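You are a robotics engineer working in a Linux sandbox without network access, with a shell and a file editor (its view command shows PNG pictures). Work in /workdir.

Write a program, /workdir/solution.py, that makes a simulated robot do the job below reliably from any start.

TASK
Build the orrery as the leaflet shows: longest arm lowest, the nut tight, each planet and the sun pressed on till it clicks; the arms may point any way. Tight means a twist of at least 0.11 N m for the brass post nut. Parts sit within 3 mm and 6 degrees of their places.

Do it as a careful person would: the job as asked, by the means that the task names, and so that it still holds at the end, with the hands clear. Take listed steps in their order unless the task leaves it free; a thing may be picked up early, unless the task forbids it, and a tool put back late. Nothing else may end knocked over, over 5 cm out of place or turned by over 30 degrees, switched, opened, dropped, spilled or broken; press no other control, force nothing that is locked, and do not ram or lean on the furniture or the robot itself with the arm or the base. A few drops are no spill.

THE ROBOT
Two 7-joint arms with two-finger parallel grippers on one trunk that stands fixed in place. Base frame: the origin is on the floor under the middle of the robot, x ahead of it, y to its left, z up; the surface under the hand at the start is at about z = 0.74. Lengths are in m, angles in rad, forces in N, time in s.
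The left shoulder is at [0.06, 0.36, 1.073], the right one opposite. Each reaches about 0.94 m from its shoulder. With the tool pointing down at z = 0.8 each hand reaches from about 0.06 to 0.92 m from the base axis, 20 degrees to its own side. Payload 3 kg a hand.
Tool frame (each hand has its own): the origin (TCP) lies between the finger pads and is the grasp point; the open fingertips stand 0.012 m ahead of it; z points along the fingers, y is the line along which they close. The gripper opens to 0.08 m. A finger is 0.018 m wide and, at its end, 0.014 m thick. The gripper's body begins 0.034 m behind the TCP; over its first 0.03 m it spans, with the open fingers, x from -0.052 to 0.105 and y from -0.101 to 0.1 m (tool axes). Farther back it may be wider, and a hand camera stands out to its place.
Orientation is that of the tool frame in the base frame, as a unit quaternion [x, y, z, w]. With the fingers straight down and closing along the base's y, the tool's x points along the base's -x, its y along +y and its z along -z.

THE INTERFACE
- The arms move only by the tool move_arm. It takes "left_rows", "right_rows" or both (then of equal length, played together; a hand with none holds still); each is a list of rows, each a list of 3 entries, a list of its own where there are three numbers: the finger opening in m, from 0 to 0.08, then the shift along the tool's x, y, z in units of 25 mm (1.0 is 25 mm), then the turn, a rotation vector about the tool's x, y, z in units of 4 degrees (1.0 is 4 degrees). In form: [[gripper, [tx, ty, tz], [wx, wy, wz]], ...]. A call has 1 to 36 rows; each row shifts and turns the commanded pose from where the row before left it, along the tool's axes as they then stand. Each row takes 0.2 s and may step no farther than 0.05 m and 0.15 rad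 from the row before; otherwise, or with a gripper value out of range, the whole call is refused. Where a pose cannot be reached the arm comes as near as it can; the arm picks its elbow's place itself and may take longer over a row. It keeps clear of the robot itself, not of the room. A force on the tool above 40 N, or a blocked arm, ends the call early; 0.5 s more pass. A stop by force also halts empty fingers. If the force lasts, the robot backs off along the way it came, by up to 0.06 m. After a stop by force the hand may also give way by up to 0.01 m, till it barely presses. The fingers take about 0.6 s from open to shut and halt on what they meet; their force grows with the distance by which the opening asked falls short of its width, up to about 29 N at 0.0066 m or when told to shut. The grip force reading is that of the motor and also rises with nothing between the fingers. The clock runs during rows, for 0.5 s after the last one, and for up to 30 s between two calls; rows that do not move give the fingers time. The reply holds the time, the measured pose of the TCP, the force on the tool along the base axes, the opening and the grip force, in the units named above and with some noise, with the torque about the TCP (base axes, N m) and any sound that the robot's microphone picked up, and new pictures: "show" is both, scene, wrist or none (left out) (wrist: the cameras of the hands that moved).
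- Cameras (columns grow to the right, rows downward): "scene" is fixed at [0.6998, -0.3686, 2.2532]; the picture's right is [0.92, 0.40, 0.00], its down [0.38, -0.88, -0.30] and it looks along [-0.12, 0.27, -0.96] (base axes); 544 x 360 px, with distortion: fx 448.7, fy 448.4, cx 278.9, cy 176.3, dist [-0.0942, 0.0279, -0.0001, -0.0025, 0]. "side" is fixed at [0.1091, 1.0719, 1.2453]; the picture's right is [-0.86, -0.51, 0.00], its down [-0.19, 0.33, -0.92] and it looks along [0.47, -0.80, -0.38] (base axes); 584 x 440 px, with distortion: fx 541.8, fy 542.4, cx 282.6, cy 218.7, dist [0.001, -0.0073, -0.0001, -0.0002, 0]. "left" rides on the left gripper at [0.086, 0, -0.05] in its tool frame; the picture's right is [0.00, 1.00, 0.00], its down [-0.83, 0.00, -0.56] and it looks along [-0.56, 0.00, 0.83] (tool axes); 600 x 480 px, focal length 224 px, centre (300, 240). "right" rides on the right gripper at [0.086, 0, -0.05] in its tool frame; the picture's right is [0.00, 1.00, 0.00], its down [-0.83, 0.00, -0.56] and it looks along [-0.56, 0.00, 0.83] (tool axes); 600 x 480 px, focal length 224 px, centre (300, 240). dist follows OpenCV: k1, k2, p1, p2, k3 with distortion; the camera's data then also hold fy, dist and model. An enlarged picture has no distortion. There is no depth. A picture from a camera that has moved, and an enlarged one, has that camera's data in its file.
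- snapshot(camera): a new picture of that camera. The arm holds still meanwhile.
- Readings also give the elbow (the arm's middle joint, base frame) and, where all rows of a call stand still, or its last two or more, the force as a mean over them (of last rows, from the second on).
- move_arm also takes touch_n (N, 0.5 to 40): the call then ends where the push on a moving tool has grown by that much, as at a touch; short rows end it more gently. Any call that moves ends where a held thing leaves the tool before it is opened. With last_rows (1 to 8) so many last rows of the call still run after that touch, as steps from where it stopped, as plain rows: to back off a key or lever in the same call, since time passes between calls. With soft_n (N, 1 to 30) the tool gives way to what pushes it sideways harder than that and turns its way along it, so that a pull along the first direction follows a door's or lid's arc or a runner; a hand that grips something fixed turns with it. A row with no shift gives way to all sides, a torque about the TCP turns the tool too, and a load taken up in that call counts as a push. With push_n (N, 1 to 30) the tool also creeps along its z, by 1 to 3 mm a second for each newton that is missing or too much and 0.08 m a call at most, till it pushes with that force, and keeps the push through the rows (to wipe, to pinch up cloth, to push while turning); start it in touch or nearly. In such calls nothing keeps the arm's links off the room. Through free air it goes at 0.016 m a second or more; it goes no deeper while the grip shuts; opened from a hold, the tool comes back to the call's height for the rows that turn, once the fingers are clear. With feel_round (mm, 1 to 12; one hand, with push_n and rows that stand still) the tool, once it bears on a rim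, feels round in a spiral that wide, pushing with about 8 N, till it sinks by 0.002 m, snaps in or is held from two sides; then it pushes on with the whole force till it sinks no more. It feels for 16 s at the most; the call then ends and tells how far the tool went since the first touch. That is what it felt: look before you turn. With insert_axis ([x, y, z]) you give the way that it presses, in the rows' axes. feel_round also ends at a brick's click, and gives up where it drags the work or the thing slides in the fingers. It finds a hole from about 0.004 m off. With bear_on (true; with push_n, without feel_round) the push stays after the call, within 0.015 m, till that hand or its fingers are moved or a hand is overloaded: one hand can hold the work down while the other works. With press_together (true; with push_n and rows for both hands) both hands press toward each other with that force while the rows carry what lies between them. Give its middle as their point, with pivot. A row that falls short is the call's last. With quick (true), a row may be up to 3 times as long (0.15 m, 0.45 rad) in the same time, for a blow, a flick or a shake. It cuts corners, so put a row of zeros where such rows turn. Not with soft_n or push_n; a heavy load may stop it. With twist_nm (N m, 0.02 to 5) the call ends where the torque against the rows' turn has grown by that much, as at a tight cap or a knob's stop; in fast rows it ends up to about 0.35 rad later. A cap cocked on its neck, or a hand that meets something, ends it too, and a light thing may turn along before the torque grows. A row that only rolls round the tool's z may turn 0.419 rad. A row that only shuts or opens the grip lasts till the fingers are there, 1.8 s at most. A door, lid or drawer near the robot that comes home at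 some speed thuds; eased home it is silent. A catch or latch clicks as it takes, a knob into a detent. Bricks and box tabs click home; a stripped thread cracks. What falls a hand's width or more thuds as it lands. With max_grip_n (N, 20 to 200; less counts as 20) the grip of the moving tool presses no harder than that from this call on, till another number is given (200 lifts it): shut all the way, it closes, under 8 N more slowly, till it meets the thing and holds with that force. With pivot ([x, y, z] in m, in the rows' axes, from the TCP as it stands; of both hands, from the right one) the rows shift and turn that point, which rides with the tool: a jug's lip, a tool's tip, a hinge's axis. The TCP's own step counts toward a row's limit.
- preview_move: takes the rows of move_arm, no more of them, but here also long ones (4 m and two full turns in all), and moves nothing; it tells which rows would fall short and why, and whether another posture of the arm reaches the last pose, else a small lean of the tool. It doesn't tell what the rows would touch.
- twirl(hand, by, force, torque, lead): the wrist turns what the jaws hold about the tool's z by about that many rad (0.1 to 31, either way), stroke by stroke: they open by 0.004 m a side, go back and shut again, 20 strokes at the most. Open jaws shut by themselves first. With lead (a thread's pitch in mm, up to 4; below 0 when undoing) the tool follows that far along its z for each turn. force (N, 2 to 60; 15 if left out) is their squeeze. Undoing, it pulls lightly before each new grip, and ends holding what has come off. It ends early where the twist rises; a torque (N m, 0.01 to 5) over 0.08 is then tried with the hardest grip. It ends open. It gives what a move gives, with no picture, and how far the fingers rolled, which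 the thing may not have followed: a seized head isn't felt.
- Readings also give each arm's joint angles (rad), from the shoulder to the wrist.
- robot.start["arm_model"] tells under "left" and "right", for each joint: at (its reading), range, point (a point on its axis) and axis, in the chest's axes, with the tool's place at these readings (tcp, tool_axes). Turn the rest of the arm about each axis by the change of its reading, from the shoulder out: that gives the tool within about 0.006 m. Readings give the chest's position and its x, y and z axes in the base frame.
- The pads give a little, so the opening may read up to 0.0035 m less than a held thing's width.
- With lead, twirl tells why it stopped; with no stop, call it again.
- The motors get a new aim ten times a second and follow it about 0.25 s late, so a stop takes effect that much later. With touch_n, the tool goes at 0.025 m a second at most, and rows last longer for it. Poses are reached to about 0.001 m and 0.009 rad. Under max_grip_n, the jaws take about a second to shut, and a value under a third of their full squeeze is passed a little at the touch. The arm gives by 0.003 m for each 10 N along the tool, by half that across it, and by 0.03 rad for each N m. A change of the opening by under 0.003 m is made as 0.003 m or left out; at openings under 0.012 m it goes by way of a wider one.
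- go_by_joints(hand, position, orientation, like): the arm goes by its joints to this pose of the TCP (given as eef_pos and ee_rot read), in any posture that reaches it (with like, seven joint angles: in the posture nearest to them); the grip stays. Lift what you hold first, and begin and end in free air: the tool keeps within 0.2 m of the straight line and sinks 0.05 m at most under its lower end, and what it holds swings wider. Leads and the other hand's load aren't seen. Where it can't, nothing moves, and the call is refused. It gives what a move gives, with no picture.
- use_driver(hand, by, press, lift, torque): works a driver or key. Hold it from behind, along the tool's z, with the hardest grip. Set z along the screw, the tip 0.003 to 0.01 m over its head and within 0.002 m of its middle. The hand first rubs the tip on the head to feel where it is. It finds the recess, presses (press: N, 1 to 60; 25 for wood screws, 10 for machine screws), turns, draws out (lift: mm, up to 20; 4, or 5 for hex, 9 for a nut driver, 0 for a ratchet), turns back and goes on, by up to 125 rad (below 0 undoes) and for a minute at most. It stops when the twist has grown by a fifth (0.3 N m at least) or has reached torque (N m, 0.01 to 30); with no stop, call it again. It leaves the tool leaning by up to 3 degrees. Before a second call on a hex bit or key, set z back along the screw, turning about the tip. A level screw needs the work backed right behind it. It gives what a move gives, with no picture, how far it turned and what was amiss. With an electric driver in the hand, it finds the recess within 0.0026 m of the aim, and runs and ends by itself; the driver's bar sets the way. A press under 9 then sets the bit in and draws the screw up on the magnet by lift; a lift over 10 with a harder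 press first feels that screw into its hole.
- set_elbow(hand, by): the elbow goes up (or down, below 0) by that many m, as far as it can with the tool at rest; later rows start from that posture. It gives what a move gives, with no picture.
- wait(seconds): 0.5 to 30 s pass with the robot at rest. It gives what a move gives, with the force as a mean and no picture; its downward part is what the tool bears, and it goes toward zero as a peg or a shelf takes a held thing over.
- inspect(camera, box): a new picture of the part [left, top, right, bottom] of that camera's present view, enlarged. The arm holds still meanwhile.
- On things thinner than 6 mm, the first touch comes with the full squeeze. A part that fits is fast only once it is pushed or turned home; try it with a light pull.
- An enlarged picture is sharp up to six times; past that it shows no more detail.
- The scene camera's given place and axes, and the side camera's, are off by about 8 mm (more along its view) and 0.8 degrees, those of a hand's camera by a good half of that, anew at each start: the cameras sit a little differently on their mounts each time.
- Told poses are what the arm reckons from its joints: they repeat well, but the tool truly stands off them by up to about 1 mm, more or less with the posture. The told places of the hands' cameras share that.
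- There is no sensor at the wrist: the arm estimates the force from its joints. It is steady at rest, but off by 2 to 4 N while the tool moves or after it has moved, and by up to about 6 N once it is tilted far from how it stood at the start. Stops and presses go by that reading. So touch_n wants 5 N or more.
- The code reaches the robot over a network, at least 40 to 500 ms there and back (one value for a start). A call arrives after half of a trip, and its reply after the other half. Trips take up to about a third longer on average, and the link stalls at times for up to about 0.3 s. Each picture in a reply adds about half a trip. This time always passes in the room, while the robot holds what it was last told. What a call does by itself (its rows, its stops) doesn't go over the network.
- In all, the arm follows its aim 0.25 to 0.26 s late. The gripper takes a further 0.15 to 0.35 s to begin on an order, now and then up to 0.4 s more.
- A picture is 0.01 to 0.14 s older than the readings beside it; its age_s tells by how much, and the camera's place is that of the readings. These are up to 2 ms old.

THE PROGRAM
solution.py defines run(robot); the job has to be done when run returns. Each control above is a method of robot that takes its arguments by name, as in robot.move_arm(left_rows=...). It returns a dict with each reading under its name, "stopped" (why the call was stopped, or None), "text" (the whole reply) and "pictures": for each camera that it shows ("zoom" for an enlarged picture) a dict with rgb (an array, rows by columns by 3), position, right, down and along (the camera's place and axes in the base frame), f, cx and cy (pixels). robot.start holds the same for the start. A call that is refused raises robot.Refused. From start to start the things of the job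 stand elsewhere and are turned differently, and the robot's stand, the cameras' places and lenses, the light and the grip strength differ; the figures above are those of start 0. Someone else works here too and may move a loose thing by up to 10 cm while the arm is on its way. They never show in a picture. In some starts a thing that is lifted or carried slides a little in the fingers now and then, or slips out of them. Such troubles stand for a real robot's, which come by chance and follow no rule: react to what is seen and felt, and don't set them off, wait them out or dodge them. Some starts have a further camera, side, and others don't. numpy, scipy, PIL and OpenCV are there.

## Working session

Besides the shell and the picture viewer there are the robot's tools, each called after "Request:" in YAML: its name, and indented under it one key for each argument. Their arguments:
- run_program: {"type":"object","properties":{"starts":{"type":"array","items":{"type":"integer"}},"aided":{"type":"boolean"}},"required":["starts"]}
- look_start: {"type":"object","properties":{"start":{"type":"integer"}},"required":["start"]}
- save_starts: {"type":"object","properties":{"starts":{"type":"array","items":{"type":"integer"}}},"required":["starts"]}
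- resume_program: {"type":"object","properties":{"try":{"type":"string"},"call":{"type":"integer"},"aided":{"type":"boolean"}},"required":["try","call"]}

Start 0 reads:
t: 0.0
left_eef_pos: [0.4836, 0.0405, 1.0034]
left_ee_rot: [0.0, 1.0, 0.0, 0.0]
left_contact_force: [0.0, 0.0, 0.0]
left_ft_torque: [0.0, 0.0, 0.0]
left_gripper_width: 0.0801
left_finger_force: 0.1
left_joint angles: [0.504, 0.03, 0.141, 2.218, -0.005, 0.895, 0.651]
left_elbow: [0.1339, 0.3062, 1.386]
right_eef_pos: [0.4371, -0.4278, 1.0728]
right_ee_rot: [0.0, 1.0, 0.0, 0.0]
right_contact_force: [0.0, 0.0, 0.0]
right_ft_torque: [0.0, 0.0, 0.0]
right_gripper_width: 0.0801
right_finger_force: 0.0
right_joint angles: [-0.168, -0.51, -0.01, 2.574, -0.005, 1.077, -0.173]
right_elbow: [-0.0209, -0.3471, 1.389]
chest position: [0.0003, -0.0, 1.073]
chest axes: [[1.0, 0.0, 0.0], [0.0, 1.0, 0.0], [0.0, 0.0, 1.0]]
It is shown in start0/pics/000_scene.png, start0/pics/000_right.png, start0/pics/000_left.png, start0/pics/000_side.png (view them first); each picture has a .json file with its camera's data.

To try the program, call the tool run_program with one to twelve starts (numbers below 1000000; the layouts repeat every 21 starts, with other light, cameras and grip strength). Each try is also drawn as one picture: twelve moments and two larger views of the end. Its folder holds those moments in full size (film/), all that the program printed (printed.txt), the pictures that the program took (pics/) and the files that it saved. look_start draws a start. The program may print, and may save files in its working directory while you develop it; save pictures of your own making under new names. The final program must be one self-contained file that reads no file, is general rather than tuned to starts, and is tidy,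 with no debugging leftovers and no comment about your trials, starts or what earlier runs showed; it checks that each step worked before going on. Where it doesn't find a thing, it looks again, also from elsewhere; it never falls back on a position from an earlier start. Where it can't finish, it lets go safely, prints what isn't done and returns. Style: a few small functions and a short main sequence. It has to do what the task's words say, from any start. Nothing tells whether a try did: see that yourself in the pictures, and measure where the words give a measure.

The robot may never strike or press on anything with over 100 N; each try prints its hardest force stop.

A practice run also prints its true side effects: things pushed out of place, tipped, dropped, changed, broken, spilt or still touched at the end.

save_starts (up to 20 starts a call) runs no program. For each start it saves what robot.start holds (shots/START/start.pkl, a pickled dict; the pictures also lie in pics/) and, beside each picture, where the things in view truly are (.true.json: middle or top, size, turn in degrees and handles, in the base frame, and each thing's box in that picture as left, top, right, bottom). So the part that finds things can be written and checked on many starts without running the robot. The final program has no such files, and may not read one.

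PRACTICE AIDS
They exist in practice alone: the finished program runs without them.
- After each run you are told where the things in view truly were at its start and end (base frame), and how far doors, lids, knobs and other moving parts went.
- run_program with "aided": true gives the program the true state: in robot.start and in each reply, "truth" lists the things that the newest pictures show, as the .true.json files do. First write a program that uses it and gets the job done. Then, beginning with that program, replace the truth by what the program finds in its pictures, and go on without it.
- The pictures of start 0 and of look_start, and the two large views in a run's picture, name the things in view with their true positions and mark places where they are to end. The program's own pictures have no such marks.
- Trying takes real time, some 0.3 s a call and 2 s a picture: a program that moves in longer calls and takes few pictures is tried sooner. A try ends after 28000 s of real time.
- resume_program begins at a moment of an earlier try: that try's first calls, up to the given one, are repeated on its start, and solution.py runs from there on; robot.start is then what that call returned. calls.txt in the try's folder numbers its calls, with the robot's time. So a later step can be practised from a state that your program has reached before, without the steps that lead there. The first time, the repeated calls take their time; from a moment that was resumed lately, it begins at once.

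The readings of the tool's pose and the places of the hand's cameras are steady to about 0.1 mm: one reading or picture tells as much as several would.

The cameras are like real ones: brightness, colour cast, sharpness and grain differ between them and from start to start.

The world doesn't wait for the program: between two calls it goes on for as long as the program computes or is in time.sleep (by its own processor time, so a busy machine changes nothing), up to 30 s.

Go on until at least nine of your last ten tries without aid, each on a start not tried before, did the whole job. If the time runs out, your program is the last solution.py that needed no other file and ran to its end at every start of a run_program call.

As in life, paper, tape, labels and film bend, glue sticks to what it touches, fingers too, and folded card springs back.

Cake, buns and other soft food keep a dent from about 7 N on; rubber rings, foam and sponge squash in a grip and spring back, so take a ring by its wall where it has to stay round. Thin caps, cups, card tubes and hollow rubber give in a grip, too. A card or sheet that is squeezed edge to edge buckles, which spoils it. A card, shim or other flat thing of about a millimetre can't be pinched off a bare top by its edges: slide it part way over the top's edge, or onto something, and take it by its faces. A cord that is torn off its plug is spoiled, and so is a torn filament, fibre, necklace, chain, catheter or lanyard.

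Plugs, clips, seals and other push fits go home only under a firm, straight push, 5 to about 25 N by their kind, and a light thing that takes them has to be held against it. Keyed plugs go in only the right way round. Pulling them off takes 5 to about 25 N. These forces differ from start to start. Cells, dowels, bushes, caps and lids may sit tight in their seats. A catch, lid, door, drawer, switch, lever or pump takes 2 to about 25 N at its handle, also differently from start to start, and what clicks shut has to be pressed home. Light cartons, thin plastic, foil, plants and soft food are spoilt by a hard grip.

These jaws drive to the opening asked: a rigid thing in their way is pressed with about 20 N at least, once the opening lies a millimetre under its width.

```bash
cd /workdir; ls -laR . | head -60; cat start0/pics/*.json; nproc; free -g; python3 -c "import cv2, scipy, numpy; print(cv2.__version__, scipy.__version__, numpy.__version__)"; pip list 2>/dev/null | head -50
```

```text
.:
total 16
drwxr-xr-x  4 agent agent 4096 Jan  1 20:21 .
drwxr-xr-x 22 root  root  4096 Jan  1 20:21 ..
drwxr-xr-x  2 agent agent 4096 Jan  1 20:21 pics
drwxr-xr-x  3 agent agent 4096 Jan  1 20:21 start0

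./pics:
total 8
drwxr-xr-x 2 agent agent 4096 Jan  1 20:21 .
drwxr-xr-x 4 agent agent 4096 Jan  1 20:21 ..

./start0:
total 12
drwxr-xr-x 3 agent agent 4096 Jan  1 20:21 .
drwxr-xr-x 4 agent agent 4096 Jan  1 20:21 ..
drwxr-xr-x 2 agent agent 4096 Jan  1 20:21 pics

./start0/pics:
total 1416
drwxr-xr-x 2 agent agent   4096 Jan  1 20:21 .
drwxr-xr-x 3 agent agent   4096 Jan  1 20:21 ..
-rw-r--r-- 1 agent agent    195 Jan  1  1970 000_left.json
-rw-r--r-- 1 agent agent 372531 Jan  1  1970 000_left.png
-rw-r--r-- 1 agent agent    197 Jan  1  1970 000_right.json
-rw-r--r-- 1 agent agent 409656 Jan  1  1970 000_right.png
-rw-r--r-- 1 agent agent    278 Jan  1  1970 000_scene.json
-rw-r--r-- 1 agent agent 304317 Jan  1  1970 000_scene.png
-rw-r--r-- 1 agent agent    278 Jan  1  1970 000_side.json
-rw-r--r-- 1 agent agent 330226 Jan  1  1970 000_side.png
{"position": [0.3968, 0.041, 1.0544], "right": [0.0001, 1.0, -0.0003], "down": [0.8268, 0.0001, 0.5623], "along": [0.5623, -0.0003, -0.8269], "f": 223.5, "cx": 300.0, "cy": 240.0, "age_s": 0.014}{"position": [0.351, -0.4287, 1.1242], "right": [0.0005, 1.0, -0.0005], "down": [0.8269, -0.0001, 0.5624], "along": [0.5624, -0.0007, -0.8269], "f": 223.5, "cx": 300.0, "cy": 240.0, "age_s": 0.014}{"position": [0.6998, -0.3686, 2.2532], "right": [0.9186, 0.3951, 0.0], "down": [0.3775, -0.8776, -0.2955], "along": [-0.1167, 0.2714, -0.9554], "f": 448.7, "cx": 278.9, "cy": 176.3, "fy": 448.4, "dist": [-0.0942, 0.0279, -0.0001, -0.0025, 0], "model": "radial", "age_s": 0.067}{"position": [0.1091, 1.0719, 1.2453], "right": [-0.8617, -0.5074, 0.0], "down": [-0.1942, 0.3298, -0.9238], "along": [0.4687, -0.7961, -0.3828], "f": 541.8, "cx": 282.6, "cy": 218.7, "fy": 542.4, "dist": [0.001, -0.0073, -0.0001, -0.0002, 0], "model": "radial", "age_s":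 0.065}2
               total        used        free      shared  buff/cache   available
Mem:               3           0           3           0           0           3
Swap:              0           0           0
4.12.0 1.16.1 2.3.5
```

View /workdir/start0/pics/000_scene.png

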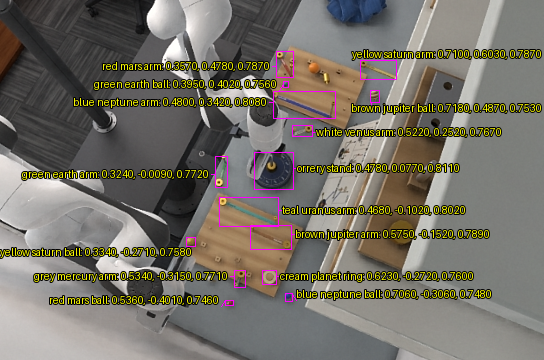

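View /workdir/start0/pics/000_left.png

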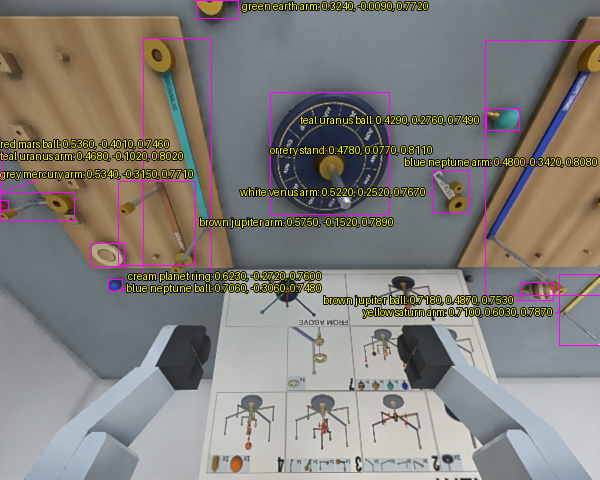

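View /workdir/start0/pics/000_right.png

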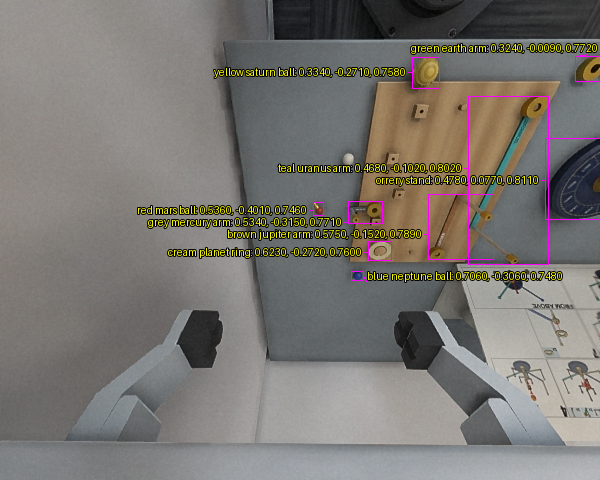

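View /workdir/start0/pics/000_side.png

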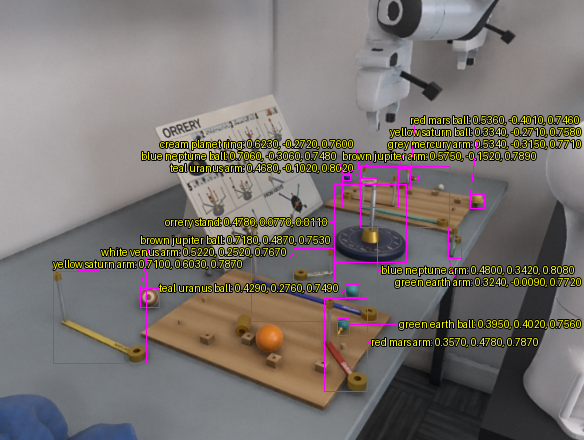

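Request:
save_starts:
  starts: [0,1,2,3,4,5,6,7,8,9,10,11,12,13,14,15,16,17,18,19]

```text
shots/0: start.pkl, pics/000_scene.true.json, pics/000_right.true.json, pics/000_left.true.json, pics/000_side.true.json
shots/1: start.pkl, pics/000_scene.true.json, pics/000_right.true.json, pics/000_left.true.json, pics/000_side.true.json
shots/2: start.pkl, pics/000_scene.true.json, pics/000_right.true.json, pics/000_left.true.json, pics/000_side.true.json
shots/3: start.pkl, pics/000_scene.true.json, pics/000_right.true.json, pics/000_left.true.json, pics/000_side.true.json
shots/4: start.pkl, pics/000_scene.true.json, pics/000_right.true.json, pics/000_left.true.json, pics/000_side.true.json
shots/5: start.pkl, pics/000_scene.true.json, pics/000_right.true.json, pics/000_left.true.json, pics/000_side.true.json
shots/6: start.pkl, pics/000_scene.true.json, pics/000_right.true.json, pics/000_left.true.json, pics/000_side.true.json
shots/7: start.pkl, pics/000_scene.true.json, pics/000_right.true.json, pics/000_left.true.json, pics/000_side.true.json
shots/8: start.pkl, pics/000_scene.true.json, pics/000_right.true.json, pics/000_left.true.json, pics/000_side.true.json
shots/9: start.pkl, pics/000_scene.true.json, pics/000_right.true.json, pics/000_left.true.json, pics/000_side.true.json
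shots/10: start.pkl, pics/000_scene.true.json, pics/000_right.true.json, pics/000_left.true.json, pics/000_side.true.json
shots/11: start.pkl, pics/000_scene.true.json, pics/000_right.true.json, pics/000_left.true.json, pics/000_side.true.json
shots/12: start.pkl, pics/000_scene.true.json, pics/000_right.true.json, pics/000_left.true.json, pics/000_side.true.json
shots/13: start.pkl, pics/000_scene.true.json, pics/000_right.true.json, pics/000_left.true.json, pics/000_side.true.json
shots/14: start.pkl, pics/000_scene.true.json, pics/000_right.true.json, pics/000_left.true.json, pics/000_side.true.json
shots/15: start.pkl, pics/000_scene.true.json, pics/000_right.true.json, pics/000_left.true.json, pics/000_side.true.json
shots/16: start.pkl, pics/000_scene.true.json, pics/000_right.true.json, pics/000_left.true.json, pics/000_side.true.json
shots/17: start.pkl, pics/000_scene.true.json, pics/000_right.true.json, pics/000_left.true.json, pics/000_side.true.json
shots/18: start.pkl, pics/000_scene.true.json, pics/000_right.true.json, pics/000_left.true.json, pics/000_side.true.json
shots/19: start.pkl, pics/000_scene.true.json, pics/000_right.true.json, pics/000_left.true.json, pics/000_side.true.json
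```

Request:
look_start:
  start: 1

```text
t: 0.0
left_eef_pos: [0.5868, 0.2072, 1.0667]
left_ee_rot: [0.0, 1.0, 0.0, 0.0]
left_contact_force: [0.0, 0.0, 0.0]
left_ft_torque: [0.0, 0.0, 0.0]
left_gripper_width: 0.0799
left_finger_force: 0.0
left_joint angles: [0.201, 0.009, 0.082, 2.07, 0.0, 1.063, 0.283]
left_elbow: [0.1419, 0.3361, 1.388]
right_eef_pos: [0.4825, -0.3327, 1.0486]
right_ee_rot: [-0.001, 1.0, 0.0, 0.0]
right_contact_force: [0.0, 0.0, 0.0]
right_ft_torque: [0.0, 0.0, 0.0]
right_gripper_width: 0.0799
right_finger_force: 0.1
right_joint angles: [0.0, -0.349, 0.063, 2.503, 0.026, 0.988, 0.044]
right_elbow: [0.029, -0.355, 1.398]
chest position: [-0.0001, 0.0, 1.0731]
chest axes: [[1.0, 0.0, 0.0], [0.0, 1.0, 0.0], [0.0, 0.0, 1.0]]
pictures: runs/002_start1/pics/000_scene.png, runs/002_start1/pics/000_right.png, runs/002_start1/pics/000_left.png, runs/002_start1/pics/000_side.png
```

```bash
cd /workdir; ls shots/0 shots/0/pics; python3 -c "
import json
for c in ['scene','left','right','side']:
    d=json.load(open(f'shots/0/pics/000_{c}.true.json'))
    print(c, type(d))
    for t in (d if isinstance(d,list) else d.items()): print('  ',t)
import pickle
s=pickle.load(open('shots/0/start.pkl','rb'))
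for k,v in s.items():
    if k!='pictures': print(k,v)
    else:
        for c,p in v.items(): print(c,{a:b for a,b in p.items() if a!='rgb'})
"
```

```text
shots/0:
pics
start.pkl

shots/0/pics:
000_left.json
000_left.png
000_left.true.json
000_right.json
000_right.png
000_right.true.json
000_scene.json
000_scene.png
000_scene.true.json
000_side.json
000_side.png
000_side.true.json
scene <class 'dict'>
   ('time_s', 0.0)
   ('things', [{'name': 'orrery stand', 'centre': [0.478, 0.077, 0.811], 'size': [0.15, 0.15, 0.141], 'yaw': -23.0, 'tilt': 0, 'foot_top_z': [0.74, 0.881], 'box': [254, 152, 293, 189]}, {'name': 'blue neptune arm', 'centre': [0.48, 0.342, 0.808], 'size': [0.241, 0.025, 0.118], 'yaw': 0.0, 'tilt': 0, 'foot_top_z': [0.749, 0.867], 'box': [273, 91, 335, 118]}, {'name': 'teal uranus arm', 'centre': [0.468, -0.102, 0.802], 'size': [0.217, 0.025, 0.107], 'yaw': 0.0, 'tilt': 0, 'foot_top_z': [0.749, 0.856], 'box': [219, 197, 278, 226]}, {'name': 'yellow saturn arm', 'centre': [0.71, 0.603, 0.787], 'size': [0.182, 0.025, 0.094], 'yaw': -2.0, 'tilt': 0, 'foot_top_z': [0.74, 0.834], 'box': [360, 60, 396, 79]}, {'name': 'brown jupiter arm', 'centre': [0.575, -0.152, 0.789], 'size': [0.142, 0.025, 0.08], 'yaw': 180.0, 'tilt': 0, 'foot_top_z': [0.749, 0.829], 'box': [250, 225, 291, 249]}, {'name': 'red mars arm', 'centre': [0.357, 0.478, 0.787], 'size': [0.116, 0.025, 0.077], 'yaw': -40.0, 'tilt': 0, 'foot_top_z': [0.749, 0.826], 'box': [276, 51, 293, 77]}, {'name': 'green earth arm', 'centre': [0.324, -0.009, 0.772], 'size': [0.096, 0.025, 0.064], 'yaw': 99.0, 'tilt': 0, 'foot_top_z': [0.74, 0.804], 'box': [215, 156, 227, 187]}, {'name': 'white venus arm', 'centre': [0.522, 0.252, 0.767], 'size': [0.076, 0.025, 0.053], 'yaw': -135.0, 'tilt': 0, 'foot_top_z': [0.74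, 0.793], 'box': [292, 125, 312, 136]}, {'name': 'grey mercury arm', 'centre': [0.534, -0.315, 0.771], 'size': [0.058, 0.025, 0.044], 'yaw': -87.0, 'tilt': 0, 'foot_top_z': [0.749, 0.793], 'box': [234, 270, 245, 287]}, {'name': 'cream planet ring', 'centre': [0.623, -0.272, 0.76], 'size': [0.045, 0.045, 0.004], 'yaw': -90.0, 'tilt': 0, 'foot_top_z': [0.758, 0.762], 'box': [262, 270, 276, 284]}, {'name': 'blue neptune ball', 'centre': [0.706, -0.306, 0.748], 'size': [0.021, 0.021, 0.032], 'yaw': -32.0, 'tilt': 64, 'foot_top_z': [0.732, 0.765], 'box': [285, 293, 292, 301]}, {'name': 'teal uranus ball', 'centre': [0.429, 0.276, 0.749], 'size': [0.022, 0.022, 0.033], 'yaw': -105.0, 'tilt': 63, 'foot_top_z': [0.731, 0.766]}, {'name': 'yellow saturn ball', 'centre': [0.334, -0.271, 0.758], 'size': [0.032, 0.032, 0.037], 'yaw': 147.0, 'tilt': 0, 'foot_top_z': [0.74, 0.777], 'box': [186, 237, 195, 246]}, {'name': 'brown jupiter ball', 'centre': [0.718, 0.487, 0.753], 'size': [0.032, 0.032, 0.043], 'yaw': -49.0, 'tilt': 56, 'foot_top_z': [0.728, 0.778], 'box': [370, 90, 379, 102]}, {'name': 'red mars ball', 'centre': [0.536, -0.401, 0.746], 'size': [0.015, 0.015, 0.026], 'yaw': -143.0, 'tilt': 71, 'foot_top_z': [0.734, 0.757], 'box': [225, 300, 233, 305]}, {'name': 'green earth ball', 'centre': [0.395, 0.402, 0.756], 'size': [0.019, 0.019, 0.03], 'yaw': 90.0, 'tilt': 66, 'foot_top_z': [0.741, 0.771], 'box': [283, 81, 288, 87]}])
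left <class 'dict'>
   ('time_s', 0.0)
   ('things', [{'name': 'orrery stand', 'centre': [0.478, 0.077, 0.811], 'size': [0.15, 0.15, 0.141], 'yaw': -23.0, 'tilt': 0, 'foot_top_z': [0.74, 0.881], 'box': [270, 92, 389, 214]}, {'name': 'blue neptune arm', 'centre': [0.48, 0.342, 0.808], 'size': [0.241, 0.025, 0.118], 'yaw': 0.0, 'tilt': 0, 'foot_top_z': [0.749, 0.867], 'box': [485, 40, 600, 295]}, {'name': 'teal uranus arm', 'centre': [0.468, -0.102, 0.802], 'size': [0.217, 0.025, 0.107], 'yaw': 0.0, 'tilt': 0, 'foot_top_z': [0.749, 0.856], 'box': [143, 38, 211, 274]}, {'name': 'yellow saturn arm', 'centre': [0.71, 0.603, 0.787], 'size': [0.182, 0.025, 0.094], 'yaw': -2.0, 'tilt': 0, 'foot_top_z': [0.74, 0.834], 'box': [559, 274, 600, 345]}, {'name': 'brown jupiter arm', 'centre': [0.575, -0.152, 0.789], 'size': [0.142, 0.025, 0.08], 'yaw': 180.0, 'tilt': 0, 'foot_top_z': [0.749, 0.829], 'box': [118, 181, 195, 265]}, {'name': 'red mars arm', 'centre': [0.357, 0.478, 0.787], 'size': [0.116, 0.025, 0.077], 'yaw': -40.0, 'tilt': 0, 'foot_top_z': [0.749, 0.826]}, {'name': 'green earth arm', 'centre': [0.324, -0.009, 0.772], 'size': [0.096, 0.025, 0.064], 'yaw': 99.0, 'tilt': 0, 'foot_top_z': [0.74, 0.804], 'box': [196, 0, 238, 18]}, {'name': 'white venus arm', 'centre': [0.522, 0.252, 0.767], 'size': [0.076, 0.025, 0.053], 'yaw': -135.0, 'tilt': 0, 'foot_top_z': [0.74, 0.793], 'box': [432, 170, 468, 213]}, {'name': 'grey mercury arm', 'centre': [0.534, -0.315, 0.771], 'size': [0.058, 0.025, 0.044], 'yaw': -87.0, 'tilt': 0, 'foot_top_z': [0.749, 0.793], 'box': [0, 192, 74, 220]}, {'name': 'cream planet ring', 'centre': [0.623, -0.272, 0.76], 'size': [0.045, 0.045, 0.004], 'yaw': -90.0, 'tilt': 0, 'foot_top_z': [0.758, 0.762], 'box': [91, 243, 124, 266]}, {'name': 'blue neptune ball',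 'centre': [0.706, -0.306, 0.748], 'size': [0.021, 0.021, 0.032], 'yaw': -32.0, 'tilt': 64, 'foot_top_z': [0.732, 0.765], 'box': [108, 279, 122, 291]}, {'name': 'teal uranus ball', 'centre': [0.429, 0.276, 0.749], 'size': [0.022, 0.022, 0.033], 'yaw': -105.0, 'tilt': 63, 'foot_top_z': [0.731, 0.766], 'box': [486, 108, 519, 130]}, {'name': 'yellow saturn ball', 'centre': [0.334, -0.271, 0.758], 'size': [0.032, 0.032, 0.037], 'yaw': 147.0, 'tilt': 0, 'foot_top_z': [0.74, 0.777]}, {'name': 'brown jupiter ball', 'centre': [0.718, 0.487, 0.753], 'size': [0.032, 0.032, 0.043], 'yaw': -49.0, 'tilt': 56, 'foot_top_z': [0.728, 0.778], 'box': [520, 282, 553, 300]}, {'name': 'red mars ball', 'centre': [0.536, -0.401, 0.746], 'size': [0.015, 0.015, 0.026], 'yaw': -143.0, 'tilt': 71, 'foot_top_z': [0.734, 0.757], 'box': [0, 200, 8, 210]}, {'name': 'green earth ball', 'centre': [0.395, 0.402, 0.756], 'size': [0.019, 0.019, 0.03], 'yaw': 90.0, 'tilt': 66, 'foot_top_z': [0.741, 0.771]}])
right <class 'dict'>
   ('time_s', 0.0)
   ('things', [{'name': 'orrery stand', 'centre': [0.478, 0.077, 0.811], 'size': [0.15, 0.15, 0.141], 'yaw': -23.0, 'tilt': 0, 'foot_top_z': [0.74, 0.881], 'box': [545, 138, 600, 219]}, {'name': 'blue neptune arm', 'centre': [0.48, 0.342, 0.808], 'size': [0.241, 0.025, 0.118], 'yaw': 0.0, 'tilt': 0, 'foot_top_z': [0.749, 0.867]}, {'name': 'teal uranus arm', 'centre': [0.468, -0.102, 0.802], 'size': [0.217, 0.025, 0.107], 'yaw': 0.0, 'tilt': 0, 'foot_top_z': [0.749, 0.856], 'box': [468, 96, 548, 264]}, {'name': 'yellow saturn arm', 'centre': [0.71, 0.603, 0.787], 'size': [0.182, 0.025, 0.094], 'yaw': -2.0, 'tilt': 0, 'foot_top_z': [0.74, 0.834]}, {'name': 'brown jupiter arm', 'centre': [0.575, -0.152, 0.789], 'size': [0.142, 0.025, 0.08], 'yaw': 180.0, 'tilt': 0, 'foot_top_z':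 [0.749, 0.829], 'box': [428, 194, 493, 259]}, {'name': 'red mars arm', 'centre': [0.357, 0.478, 0.787], 'size': [0.116, 0.025, 0.077], 'yaw': -40.0, 'tilt': 0, 'foot_top_z': [0.749, 0.826]}, {'name': 'green earth arm', 'centre': [0.324, -0.009, 0.772], 'size': [0.096, 0.025, 0.064], 'yaw': 99.0, 'tilt': 0, 'foot_top_z': [0.74, 0.804], 'box': [575, 56, 600, 81]}, {'name': 'white venus arm', 'centre': [0.522, 0.252, 0.767], 'size': [0.076, 0.025, 0.053], 'yaw': -135.0, 'tilt': 0, 'foot_top_z': [0.74, 0.793]}, {'name': 'grey mercury arm', 'centre': [0.534, -0.315, 0.771], 'size': [0.058, 0.025, 0.044], 'yaw': -87.0, 'tilt': 0, 'foot_top_z': [0.749, 0.793], 'box': [348, 201, 382, 223]}, {'name': 'cream planet ring', 'centre': [0.623, -0.272, 0.76], 'size': [0.045, 0.045, 0.004], 'yaw': -90.0, 'tilt': 0, 'foot_top_z': [0.758, 0.762], 'box': [368, 241, 391, 260]}, {'name': 'blue neptune ball', 'centre': [0.706, -0.306, 0.748], 'size': [0.021, 0.021, 0.032], 'yaw': -32.0, 'tilt': 64, 'foot_top_z': [0.732, 0.765], 'box': [351, 271, 363, 280]}, {'name': 'teal uranus ball', 'centre': [0.429, 0.276, 0.749], 'size': [0.022, 0.022, 0.033], 'yaw': -105.0, 'tilt': 63, 'foot_top_z': [0.731, 0.766]}, {'name': 'yellow saturn ball', 'centre': [0.334, -0.271, 0.758], 'size': [0.032, 0.032, 0.037], 'yaw': 147.0, 'tilt': 0, 'foot_top_z': [0.74, 0.777], 'box': [412, 57, 439, 88]}, {'name': 'brown jupiter ball', 'centre': [0.718, 0.487, 0.753], 'size': [0.032, 0.032, 0.043], 'yaw': -49.0, 'tilt': 56, 'foot_top_z': [0.728, 0.778]}, {'name': 'red mars ball', 'centre': [0.536, -0.401, 0.746], 'size': [0.015, 0.015, 0.026], 'yaw': -143.0, 'tilt': 71, 'foot_top_z': [0.734, 0.757], 'box': [313, 202, 323, 215]}, {'name': 'green earth ball', 'centre': [0.395, 0.402, 0.756], 'size': [0.019, 0.019, 0.03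], 'yaw': 90.0, 'tilt': 66, 'foot_top_z': [0.741, 0.771]}])
side <class 'dict'>
   ('time_s', 0.0)
   ('things', [{'name': 'orrery stand', 'centre': [0.478, 0.077, 0.811], 'size': [0.15, 0.15, 0.141], 'yaw': -23.0, 'tilt': 0, 'foot_top_z': [0.74, 0.881], 'box': [334, 184, 406, 262]}, {'name': 'blue neptune arm', 'centre': [0.48, 0.342, 0.808], 'size': [0.241, 0.025, 0.118], 'yaw': 0.0, 'tilt': 0, 'foot_top_z': [0.749, 0.867], 'box': [251, 221, 377, 321]}, {'name': 'teal uranus arm', 'centre': [0.468, -0.102, 0.802], 'size': [0.217, 0.025, 0.107], 'yaw': 0.0, 'tilt': 0, 'foot_top_z': [0.749, 0.856], 'box': [360, 166, 449, 227]}, {'name': 'yellow saturn arm', 'centre': [0.71, 0.603, 0.787], 'size': [0.182, 0.025, 0.094], 'yaw': -2.0, 'tilt': 0, 'foot_top_z': [0.74, 0.834], 'box': [53, 271, 146, 363]}, {'name': 'brown jupiter arm', 'centre': [0.575, -0.152, 0.789], 'size': [0.142, 0.025, 0.08], 'yaw': 180.0, 'tilt': 0, 'foot_top_z': [0.749, 0.829], 'box': [342, 175, 398, 207]}, {'name': 'red mars arm', 'centre': [0.357, 0.478, 0.787], 'size': [0.116, 0.025, 0.077], 'yaw': -40.0, 'tilt': 0, 'foot_top_z': [0.749, 0.826], 'box': [324, 298, 367, 391]}, {'name': 'green earth arm', 'centre': [0.324, -0.009, 0.772], 'size': [0.096, 0.025, 0.064], 'yaw': 99.0, 'tilt': 0, 'foot_top_z': [0.74, 0.804], 'box': [448, 227, 461, 258]}, {'name': 'white venus arm', 'centre': [0.522, 0.252, 0.767], 'size': [0.076, 0.025, 0.053], 'yaw': -135.0, 'tilt': 0, 'foot_top_z': [0.74, 0.793], 'box': [293, 248, 334, 281]}, {'name': 'grey mercury arm', 'centre': [0.534, -0.315, 0.771], 'size': [0.058, 0.025, 0.044], 'yaw': -87.0, 'tilt': 0, 'foot_top_z': [0.749, 0.793], 'box': [398, 168, 410, 189]}, {'name': 'cream planet ring', 'centre': [0.623, -0.272, 0.76], 'size': [0.045, 0.045, 0.004], 'yaw': -90.0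, 'tilt': 0, 'foot_top_z': [0.758, 0.762], 'box': [360, 178, 377, 184]}, {'name': 'blue neptune ball', 'centre': [0.706, -0.306, 0.748], 'size': [0.021, 0.021, 0.032], 'yaw': -32.0, 'tilt': 64, 'foot_top_z': [0.732, 0.765], 'box': [343, 174, 350, 180]}, {'name': 'teal uranus ball', 'centre': [0.429, 0.276, 0.749], 'size': [0.022, 0.022, 0.033], 'yaw': -105.0, 'tilt': 63, 'foot_top_z': [0.731, 0.766], 'box': [345, 284, 359, 297]}, {'name': 'yellow saturn ball', 'centre': [0.334, -0.271, 0.758], 'size': [0.032, 0.032, 0.037], 'yaw': 147.0, 'tilt': 0, 'foot_top_z': [0.74, 0.777], 'box': [470, 194, 484, 208]}, {'name': 'brown jupiter ball', 'centre': [0.718, 0.487, 0.753], 'size': [0.032, 0.032, 0.043], 'yaw': -49.0, 'tilt': 56, 'foot_top_z': [0.728, 0.778], 'box': [140, 288, 159, 307]}, {'name': 'red mars ball', 'centre': [0.536, -0.401, 0.746], 'size': [0.015, 0.015, 0.026], 'yaw': -143.0, 'tilt': 71, 'foot_top_z': [0.734, 0.757], 'box': [410, 175, 418, 181]}, {'name': 'green earth ball', 'centre': [0.395, 0.402, 0.756], 'size': [0.019, 0.019, 0.03], 'yaw': 90.0, 'tilt': 66, 'foot_top_z': [0.741, 0.771], 'box': [337, 318, 349, 335]}])
stopped None
text t: 0.0
left_eef_pos: [0.4836, 0.0405, 1.0034]
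left_ee_rot: [0.0, 1.0, 0.0, 0.0]
left_contact_force: [0.0, 0.0, 0.0]
left_ft_torque: [0.0, 0.0, 0.0]
left_gripper_width: 0.0801
left_finger_force: 0.1
left_joint angles: [0.504, 0.03, 0.141, 2.218, -0.005, 0.895, 0.651]
left_elbow: [0.1339, 0.3062, 1.386]
right_eef_pos: [0.4371, -0.4278, 1.0728]
right_ee_rot: [0.0, 1.0, 0.0, 0.0]
right_contact_force: [0.0, 0.0, 0.0]
right_ft_torque: [0.0, 0.0, 0.0]
right_gripper_width: 0.0801
right_finger_force: 0.0
right_joint angles: [-0.168, -0.51, -0.01, 2.574, -0.005, 1.077, -0.173]
right_elbow: [-0.0209, -0.3471, 1.389]
chest position: [0.0003, -0.0, 1.073]
chest axes: [[1.0, 0.0, 0.0], [0.0, 1.0, 0.0], [0.0, 0.0, 1.0]]
t 0.0
left_eef_pos [0.4836, 0.0405, 1.0034]
left_ee_rot [0.0, 1.0, 0.0, 0.0]
left_contact_force [0.0, 0.0, 0.0]
left_ft_torque [0.0, 0.0, 0.0]
left_gripper_width 0.0801
left_finger_force 0.1
left_joint angles [0.504, 0.03, 0.141, 2.218, -0.005, 0.895, 0.651]
left_elbow [0.1339, 0.3062, 1.386]
right_eef_pos [0.4371, -0.4278, 1.0728]
right_ee_rot [0.0, 1.0, 0.0, 0.0]
right_contact_force [0.0, 0.0, 0.0]
right_ft_torque [0.0, 0.0, 0.0]
right_gripper_width 0.0801
right_finger_force 0.0
right_joint angles [-0.168, -0.51, -0.01, 2.574, -0.005, 1.077, -0.173]
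right_elbow [-0.0209, -0.3471, 1.389]
chest position [0.0003, -0.0, 1.073]
chest axes [[1.0, 0.0, 0.0], [0.0, 1.0, 0.0], [0.0, 0.0, 1.0]]
scene {'position': array([ 0.6998, -0.3686,  2.2532]), 'right': array([0.9186, 0.3951, 0.    ]), 'down': array([ 0.3775, -0.8776, -0.2955]), 'along': array([-0.1167,  0.2714, -0.9554]), 'f': 448.7, 'cx': 278.9, 'cy': 176.3, 'fy': 448.4, 'dist': array([-0.0942,  0.0279, -0.0001, -0.0025,  0.    ]), 'model': 'radial', 'age_s': 0.067}
right {'position': array([ 0.351 , -0.4287,  1.1242]), 'right': array([ 5.e-04,  1.e+00, -5.e-04]), 'down': array([ 8.269e-01, -1.000e-04,  5.624e-01]), 'along': array([ 5.624e-01, -7.000e-04, -8.269e-01]), 'f': 223.5, 'cx': 300.0, 'cy': 240.0, 'age_s': 0.014}
left {'position': array([0.3968, 0.041 , 1.0544]), 'right': array([ 1.e-04,  1.e+00, -3.e-04]), 'down': array([8.268e-01, 1.000e-04, 5.623e-01]), 'along': array([ 5.623e-01, -3.000e-04, -8.269e-01]), 'f': 223.5, 'cx': 300.0, 'cy': 240.0, 'age_s': 0.014}
side {'position': array([0.1091, 1.0719, 1.2453]), 'right': array([-0.8617, -0.5074,  0.    ]), 'down': array([-0.1942,  0.3298, -0.9238]), 'along': array([ 0.4687, -0.7961, -0.3828]), 'f': 541.8, 'cx': 282.6, 'cy': 218.7, 'fy': 542.4, 'dist': array([ 0.001 , -0.0073, -0.0001, -0.0002,  0.    ]), 'model': 'radial', 'age_s': 0.065}
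arm_model {'left': {'at': [0.5051, 0.02932, 0.14207, 2.21831, -0.00559, 0.89466, 0.65101], 'range': [[-2.86234, 2.86234], [-1.72788, 1.72788], [-2.86234, 2.86234], [0.10472, 3.03687], [-2.86234, 2.86234], [-0.57596, 3.12414], [-3.64774, 2.07694]], 'point': [[0.06, 0.36, 0.0], [0.06, 0.36, 0.0], [0.0681, 0.3555, 0.3159], [0.1339, 0.3058, 0.3135], [0.4136, 0.0935, 0.1374], [0.4136, 0.0935, 0.1374], [0.4836, 0.0403, 0.0303]], 'axis': [[0.0, 0.0, -1.0], [0.4839, 0.8751, 0.0], [-0.0257, 0.0142, -0.9996], [0.6029, 0.7978, -0.0042], [-0.6205, 0.4722, 0.6261], [0.6056, 0.7958, 0.0001], [0.0002, -0.0003, 1.0]], 'slides': [False, False, False, False, False, False, False], 'tcp': [0.4836, 0.0403, -0.0697], 'tool_axes': [[-1.0, -0.0004, 0.0002], [-0.0004, 1.0, 0.0003], [-0.0002, 0.0003, -1.0]]}, 'right': {'at': [-0.16738, -0.50929, -0.00977, 2.57366, -0.00524, 1.07757, -0.17331], 'range': [[-2.86234, 2.86234], [-1.72788, 1.72788], [-2.86234, 2.86234], [0.10472, 3.03687], [-2.86234, 2.86234], [-0.57596, 3.12414], [-3.64774, 2.07694]], 'point': [[0.06, -0.36, 0.0], [0.06, -0.36, 0.0], [-0.0919, -0.3343, 0.2759], [-0.021, -0.3471, 0.3161], [0.3505, -0.4127, 0.2068], [0.3505, -0.4127, 0.2068], [0.4371, -0.4278, 0.0998]], 'axis': [[0.0, 0.0, 1.0], [0.1666, 0.986, 0.0], [-0.4807, 0.0812, 0.8731], [0.1751, 0.9845, 0.0048], [0.8674, -0.152, -0.4738], [0.1726, 0.985, 0.0002], [-0.0003, 0.0002, -1.0]], 'slides': [False, False, False, False, False, False, False], 'tcp': [0.4371, -0.4278, -0.0002], 'tool_axes': [[-1.0, 0.0001, 0.0003], [0.0001, 1.0, 0.0002], [-0.0003, 0.0002, -1.0]]}}
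```

View /workdir/shots/0/pics/000_left.png

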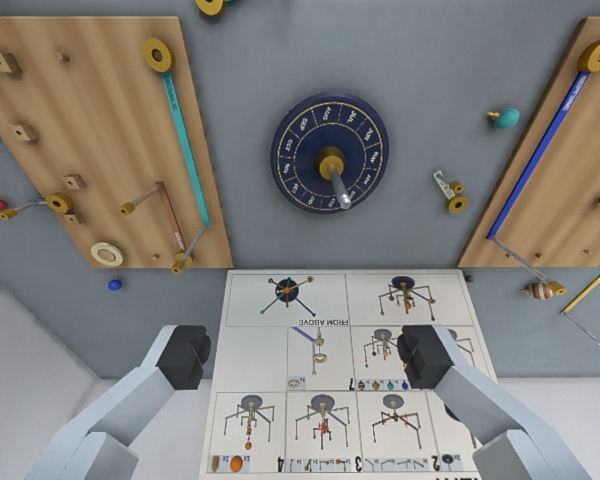

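```bash
cd /workdir; mkdir -p tools view; cat > tools/truth_table.py <<'EOF'
import json,sys,glob
for s in range(21):
    things={}
    for f in glob.glob(f'shots/{s}/pics/*.true.json'):
        for t in json.load(open(f))['things']: things[t['name']]=t
    if not things: continue
    print('start',s,len(things))
    if len(sys.argv)>1 and str(s) in sys.argv[1:]:
        for n,t in sorted(things.items()):
            print('   ',n,t['centre'],t['size'],t['yaw'],t['tilt'],t['foot_top_z'],{k:v for k,v in t.items() if k not in('name','centre','size','yaw','tilt','foot_top_z','box')})
EOF
python3 tools/truth_table.py 1 2 3
python3 - <<'EOF'
import cv2,numpy as np
ims=[cv2.imread(f'/workdir/shots/{s}/pics/000_scene.png') for s in range(20)]
print([i.shape for i in ims])
ims=[cv2.resize(i,(544,360)) for i in ims]
for k in range(2):
    cv2.imwrite(f'/workdir/view/scene{k}.png',np.vstack([np.hstack(ims[k*9+r*3:k*9+r*3+3]) for r in range(3)]))
EOF
```

```text
start 0 16
start 1 16
    blue neptune arm [0.58, 0.342, 0.808] [0.241, 0.025, 0.118] 0.0 0 [0.749, 0.867] {}
    blue neptune ball [0.471, -0.346, 0.748] [0.021, 0.021, 0.032] -21.0 64 [0.732, 0.765] {}
    brown jupiter arm [0.909, -0.241, 0.78] [0.142, 0.025, 0.08] -89.0 0 [0.74, 0.82] {}
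    brown jupiter ball [0.525, 0.258, 0.753] [0.032, 0.032, 0.043] -17.0 56 [0.728, 0.778] {}
    cream planet ring [0.723, -0.272, 0.76] [0.045, 0.045, 0.004] -90.0 0 [0.758, 0.762] {}
    green earth arm [0.608, -0.151, 0.781] [0.096, 0.025, 0.064] -14.0 0 [0.749, 0.813] {}
    green earth ball [0.49, 0.227, 0.747] [0.019, 0.019, 0.03] 124.0 66 [0.732, 0.762] {}
    grey mercury arm [0.45, -0.194, 0.771] [0.058, 0.025, 0.044] -141.0 0 [0.749, 0.793] {}
    orrery stand [0.602, 0.115, 0.811] [0.15, 0.15, 0.141] 12.0 0 [0.74, 0.881] {}
    red mars arm [0.518, 0.442, 0.787] [0.116, 0.025, 0.077] 0.0 0 [0.749, 0.826] {}
    red mars ball [0.776, -0.012, 0.746] [0.015, 0.015, 0.026] -163.0 71 [0.733, 0.759] {}
    teal uranus arm [0.568, -0.102, 0.802] [0.217, 0.025, 0.107] 0.0 0 [0.749, 0.856] {}
    teal uranus ball [0.574, 0.282, 0.749] [0.022, 0.022, 0.033] -3.0 63 [0.731, 0.766] {}
    white venus arm [0.644, 0.283, 0.767] [0.076, 0.025, 0.053] 163.0 0 [0.74, 0.793] {}
    yellow saturn arm [0.655, 0.392, 0.796] [0.182, 0.025, 0.094] 180.0 0 [0.749, 0.843] {}
    yellow saturn ball [0.537, -0.03, 0.758] [0.032, 0.032, 0.037] 61.0 0 [0.74, 0.777] {}
start 2 16
    blue neptune arm [0.58, 0.342, 0.808] [0.241, 0.025, 0.118] 0.0 0 [0.749, 0.867] {}
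    blue neptune ball [0.407, -0.216, 0.748] [0.021, 0.021, 0.032] 177.0 59 [0.73, 0.765] {}
    brown jupiter arm [0.73, -0.162, 0.789] [0.142, 0.025, 0.08] 14.0 0 [0.749, 0.829] {}
    brown jupiter ball [0.721, 0.295, 0.753] [0.032, 0.032, 0.043] 176.0 56 [0.728, 0.778] {}
    cream planet ring [0.713, -0.245, 0.76] [0.045, 0.045, 0.004] -90.0 0 [0.758, 0.762] {}
    green earth arm [0.53, -0.384, 0.772] [0.096, 0.025, 0.064] -101.0 0 [0.74, 0.804] {}
    green earth ball [0.804, 0.558, 0.747] [0.019, 0.019, 0.03] -105.0 66 [0.729, 0.766] {}
    grey mercury arm [0.623, -0.288, 0.771] [0.058, 0.025, 0.044] 76.0 0 [0.749, 0.793] {}
    orrery stand [0.561, 0.159, 0.811] [0.15, 0.15, 0.141] 59.0 0 [0.74, 0.881] {}
    red mars arm [0.512, 0.647, 0.778] [0.116, 0.025, 0.077] 128.0 0 [0.74, 0.817] {}
    red mars ball [0.463, -0.274, 0.755] [0.015, 0.015, 0.026] -121.0 71 [0.743, 0.766] {}
    teal uranus arm [0.559, -0.074, 0.802] [0.217, 0.025, 0.107] 0.0 0 [0.749, 0.856] {}
    teal uranus ball [0.477, 0.384, 0.758] [0.022, 0.022, 0.033] -147.0 63 [0.74, 0.775] {}
    white venus arm [0.642, 0.598, 0.771] [0.076, 0.025, 0.053] 115.0 8 [0.739, 0.803] {}
    yellow saturn arm [0.815, 0.366, 0.793] [0.182, 0.025, 0.094] -1.0 4 [0.74, 0.845] {}
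    yellow saturn ball [0.472, 0.018, 0.758] [0.032, 0.032, 0.037] -51.0 0 [0.74, 0.777] {}
start 3 16
    blue neptune arm [0.53, 0.292, 0.808] [0.241, 0.025, 0.118] 0.0 0 [0.749, 0.867] {}
    blue neptune ball [0.675, -0.236, 0.757] [0.021, 0.021, 0.032] -55.0 64 [0.738, 0.776] {}
    brown jupiter arm [0.467, -0.44, 0.78] [0.142, 0.025, 0.08] 175.0 0 [0.74, 0.82] {}
    brown jupiter ball [0.583, 0.453, 0.762] [0.032, 0.032, 0.043] 66.0 56 [0.737, 0.787] {}
    cream planet ring [0.673, -0.322, 0.76] [0.045, 0.045, 0.004] -90.0 0 [0.758, 0.762] {}
    green earth arm [0.458, -0.252, 0.781] [0.096, 0.025, 0.064] 0.0 0 [0.749, 0.813] {}
    green earth ball [0.377, 0.308, 0.747] [0.019, 0.019, 0.03] 14.0 66 [0.732, 0.763] {}
    grey mercury arm [0.836, -0.307, 0.762] [0.058, 0.025, 0.044] 70.0 0 [0.74, 0.784] {}
    orrery stand [0.555, 0.048, 0.811] [0.15, 0.15, 0.141] -176.0 0 [0.74, 0.881] {}
    red mars arm [0.365, 0.512, 0.778] [0.116, 0.025, 0.077] 93.0 0 [0.74, 0.817] {}
    red mars ball [0.449, -0.203, 0.755] [0.015, 0.015, 0.026] 7.0 71 [0.743, 0.766] {}
    teal uranus arm [0.518, -0.152, 0.802] [0.217, 0.025, 0.107] 0.0 0 [0.749, 0.856] {}
    teal uranus ball [0.417, 0.184, 0.749] [0.022, 0.022, 0.033] -148.0 63 [0.731, 0.766] {}
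    white venus arm [0.685, 0.548, 0.772] [0.076, 0.025, 0.053] 108.0 8 [0.74, 0.803] {}
    yellow saturn arm [0.595, 0.198, 0.787] [0.182, 0.025, 0.094] 162.0 0 [0.74, 0.834] {}
    yellow saturn ball [0.678, -0.071, 0.758] [0.032, 0.032, 0.037] -127.0 0 [0.74, 0.777] {}
start 4 16
start 5 16
start 6 16
start 7 16
start 8 16
start 9 16
start 10 16
start 11 16
start 12 16
start 13 16
start 14 16
start 15 16
start 16 16
start 17 16
start 18 16
start 19 16
[(360, 544, 3), (360, 544, 3), (360, 544, 3), (360, 544, 3), (360, 544, 3), (360, 544, 3), (360, 544, 3), (360, 544, 3), (360, 544, 3), (360, 544, 3), (360, 544, 3), (360, 544, 3), (360, 544, 3), (360, 544, 3), (360, 544, 3), (360, 544, 3), (360, 544, 3), (360, 544, 3), (360, 544, 3), (360, 544, 3)]
```

View /workdir/view/scene0.png

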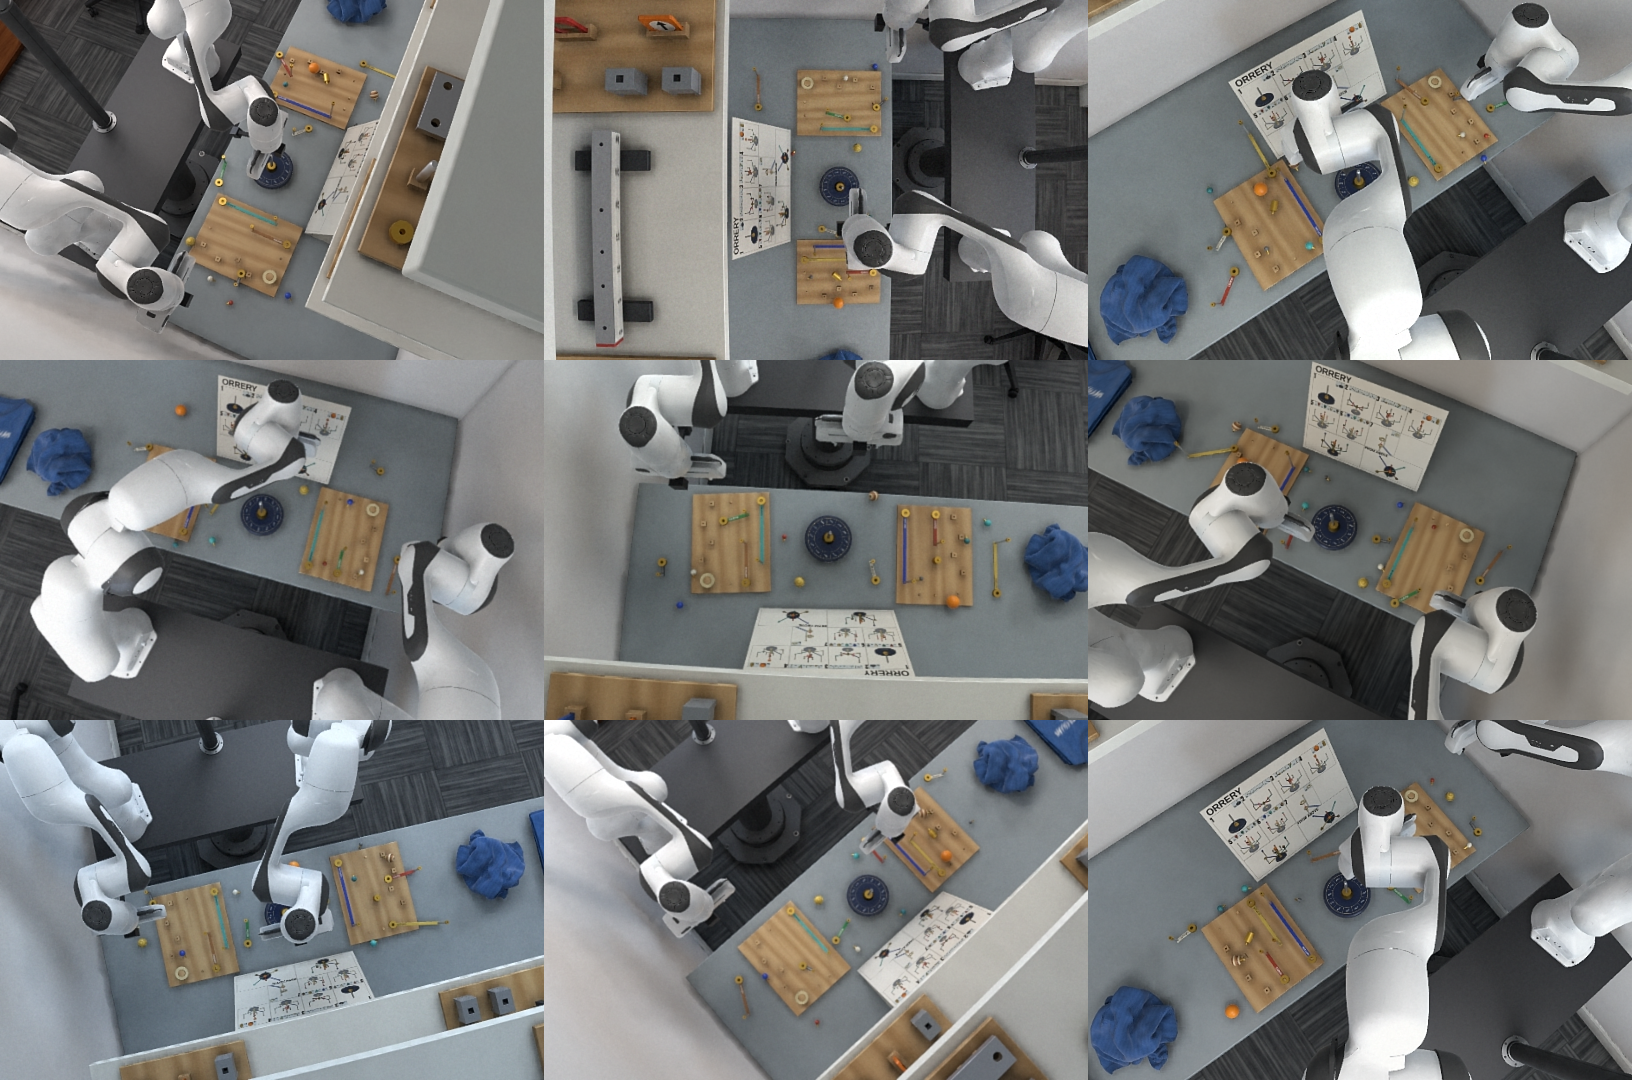

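```bash
cd /workdir; cat > tools/lib0.py <<'EOF'
import numpy as np, cv2, pickle
from scipy.spatial.transform import Rotation as Rot
DOWN = np.array([[-1.,0,0],[0,1,0],[0,0,-1]])
def Rz(a): return Rot.from_rotvec([0,0,a]).as_matrix()
def Ry(a): return Rot.from_rotvec([0,a,0]).as_matrix()
def Rx(a): return Rot.from_rotvec([a,0,0]).as_matrix()
class Bot:
    def __init__(s, robot):
        s.r=robot; s.last=robot.start; s.grip={h:robot.start[h+'_gripper_width'] for h in('left','right')}
        s.grip={h:min(0.08,v) for h,v in s.grip.items()}
    def pose(s,h):
        return np.array(s.last[h+'_eef_pos']), Rot.from_quat(s.last[h+'_ee_rot']).as_matrix()
    def rows(s,h,p,R,g,step=0.045,turn=0.14,nmin=1):
        p0,R0=s.pose(h); p=np.array(p,float)
        w=Rot.from_matrix(R0.T@R).as_rotvec()
        n=max(nmin,int(np.ceil(np.linalg.norm(p-p0)/step)),int(np.ceil(np.linalg.norm(w)/turn)))
        out=[]
        for i in range(n):
            Ri=R0@Rot.from_rotvec(w*i/n).as_matrix()
            out.append([g,(Ri.T@(p-p0)/n/0.025).tolist(),(w/n/np.radians(4)).tolist()])
        return out
    def go(s,h,p,R=None,g=None,step=0.045,turn=0.14,extra=0,**kw):
        if R is None: R=s.pose(h)[1]
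        if g is not None: s.grip[h]=g
        rows=s.rows(h,p,R,s.grip[h],step,turn)+[[s.grip[h],[0,0,0],[0,0,0]]]*extra
        while rows:
            s.last=s.r.move_arm(**{h+'_rows':rows[:36]},**kw); rows=rows[36:]
            if s.last['stopped']: break
        q,Q=s.pose(h)
        print(h,'go',np.round(p,4),'err mm',np.round((q-p)*1000,1),'deg',np.round(np.degrees(Rot.from_matrix(Q@R.T).as_rotvec()),2),'F',s.last[h+'_contact_force'],'w',s.last[h+'_gripper_width'],'t',s.last['t'],s.last['stopped'])
        return s.last
EOF
cat tools/lib0.py > solution.py; cat >> solution.py <<'EOF'
def run(robot):
    b=Bot(robot)
    print(robot.start.keys(), [t['name'] for t in robot.start.get('truth',[])] if isinstance(robot.start.get('truth'),list) else robot.start.get('truth'))
    r=b.go('left',[0.60,0.05,1.05],DOWN@Ry(0.0))
    print(r['text'])
    r=b.go('left',[0.55,0.05,1.10],Ry(-0.35)@DOWN,show='wrist')
    print(r['text'])
    for box in ([200,130,400,290],[150,100,300,220],[300,100,450,220],[150,200,300,320],[300,200,450,320]):
        r=robot.inspect(camera='left',box=box)
        print(r['text']); print({k:(v.shape if k=='rgb' else v) for k,v in r['pictures']['zoom'].items()})
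    r=b.go('left',[0.45,0.45,0.95],DOWN,show='wrist')
    print(r.get('truth'))
    for box in ([200,100,400,260],[250,140,350,220]):
        r=robot.inspect(camera='left',box=box)
        print(r.get('truth'))
    r=b.go('right',[0.48,-0.3,0.93],DOWN,show='wrist')
    print(r.get('truth'))
    for box in ([200,100,400,260],[100,20,300,180],[100,140,300,300]):
        r=robot.inspect(camera='right',box=box)
        print(r.get('truth'))
EOF
```

```text
(no output)
```

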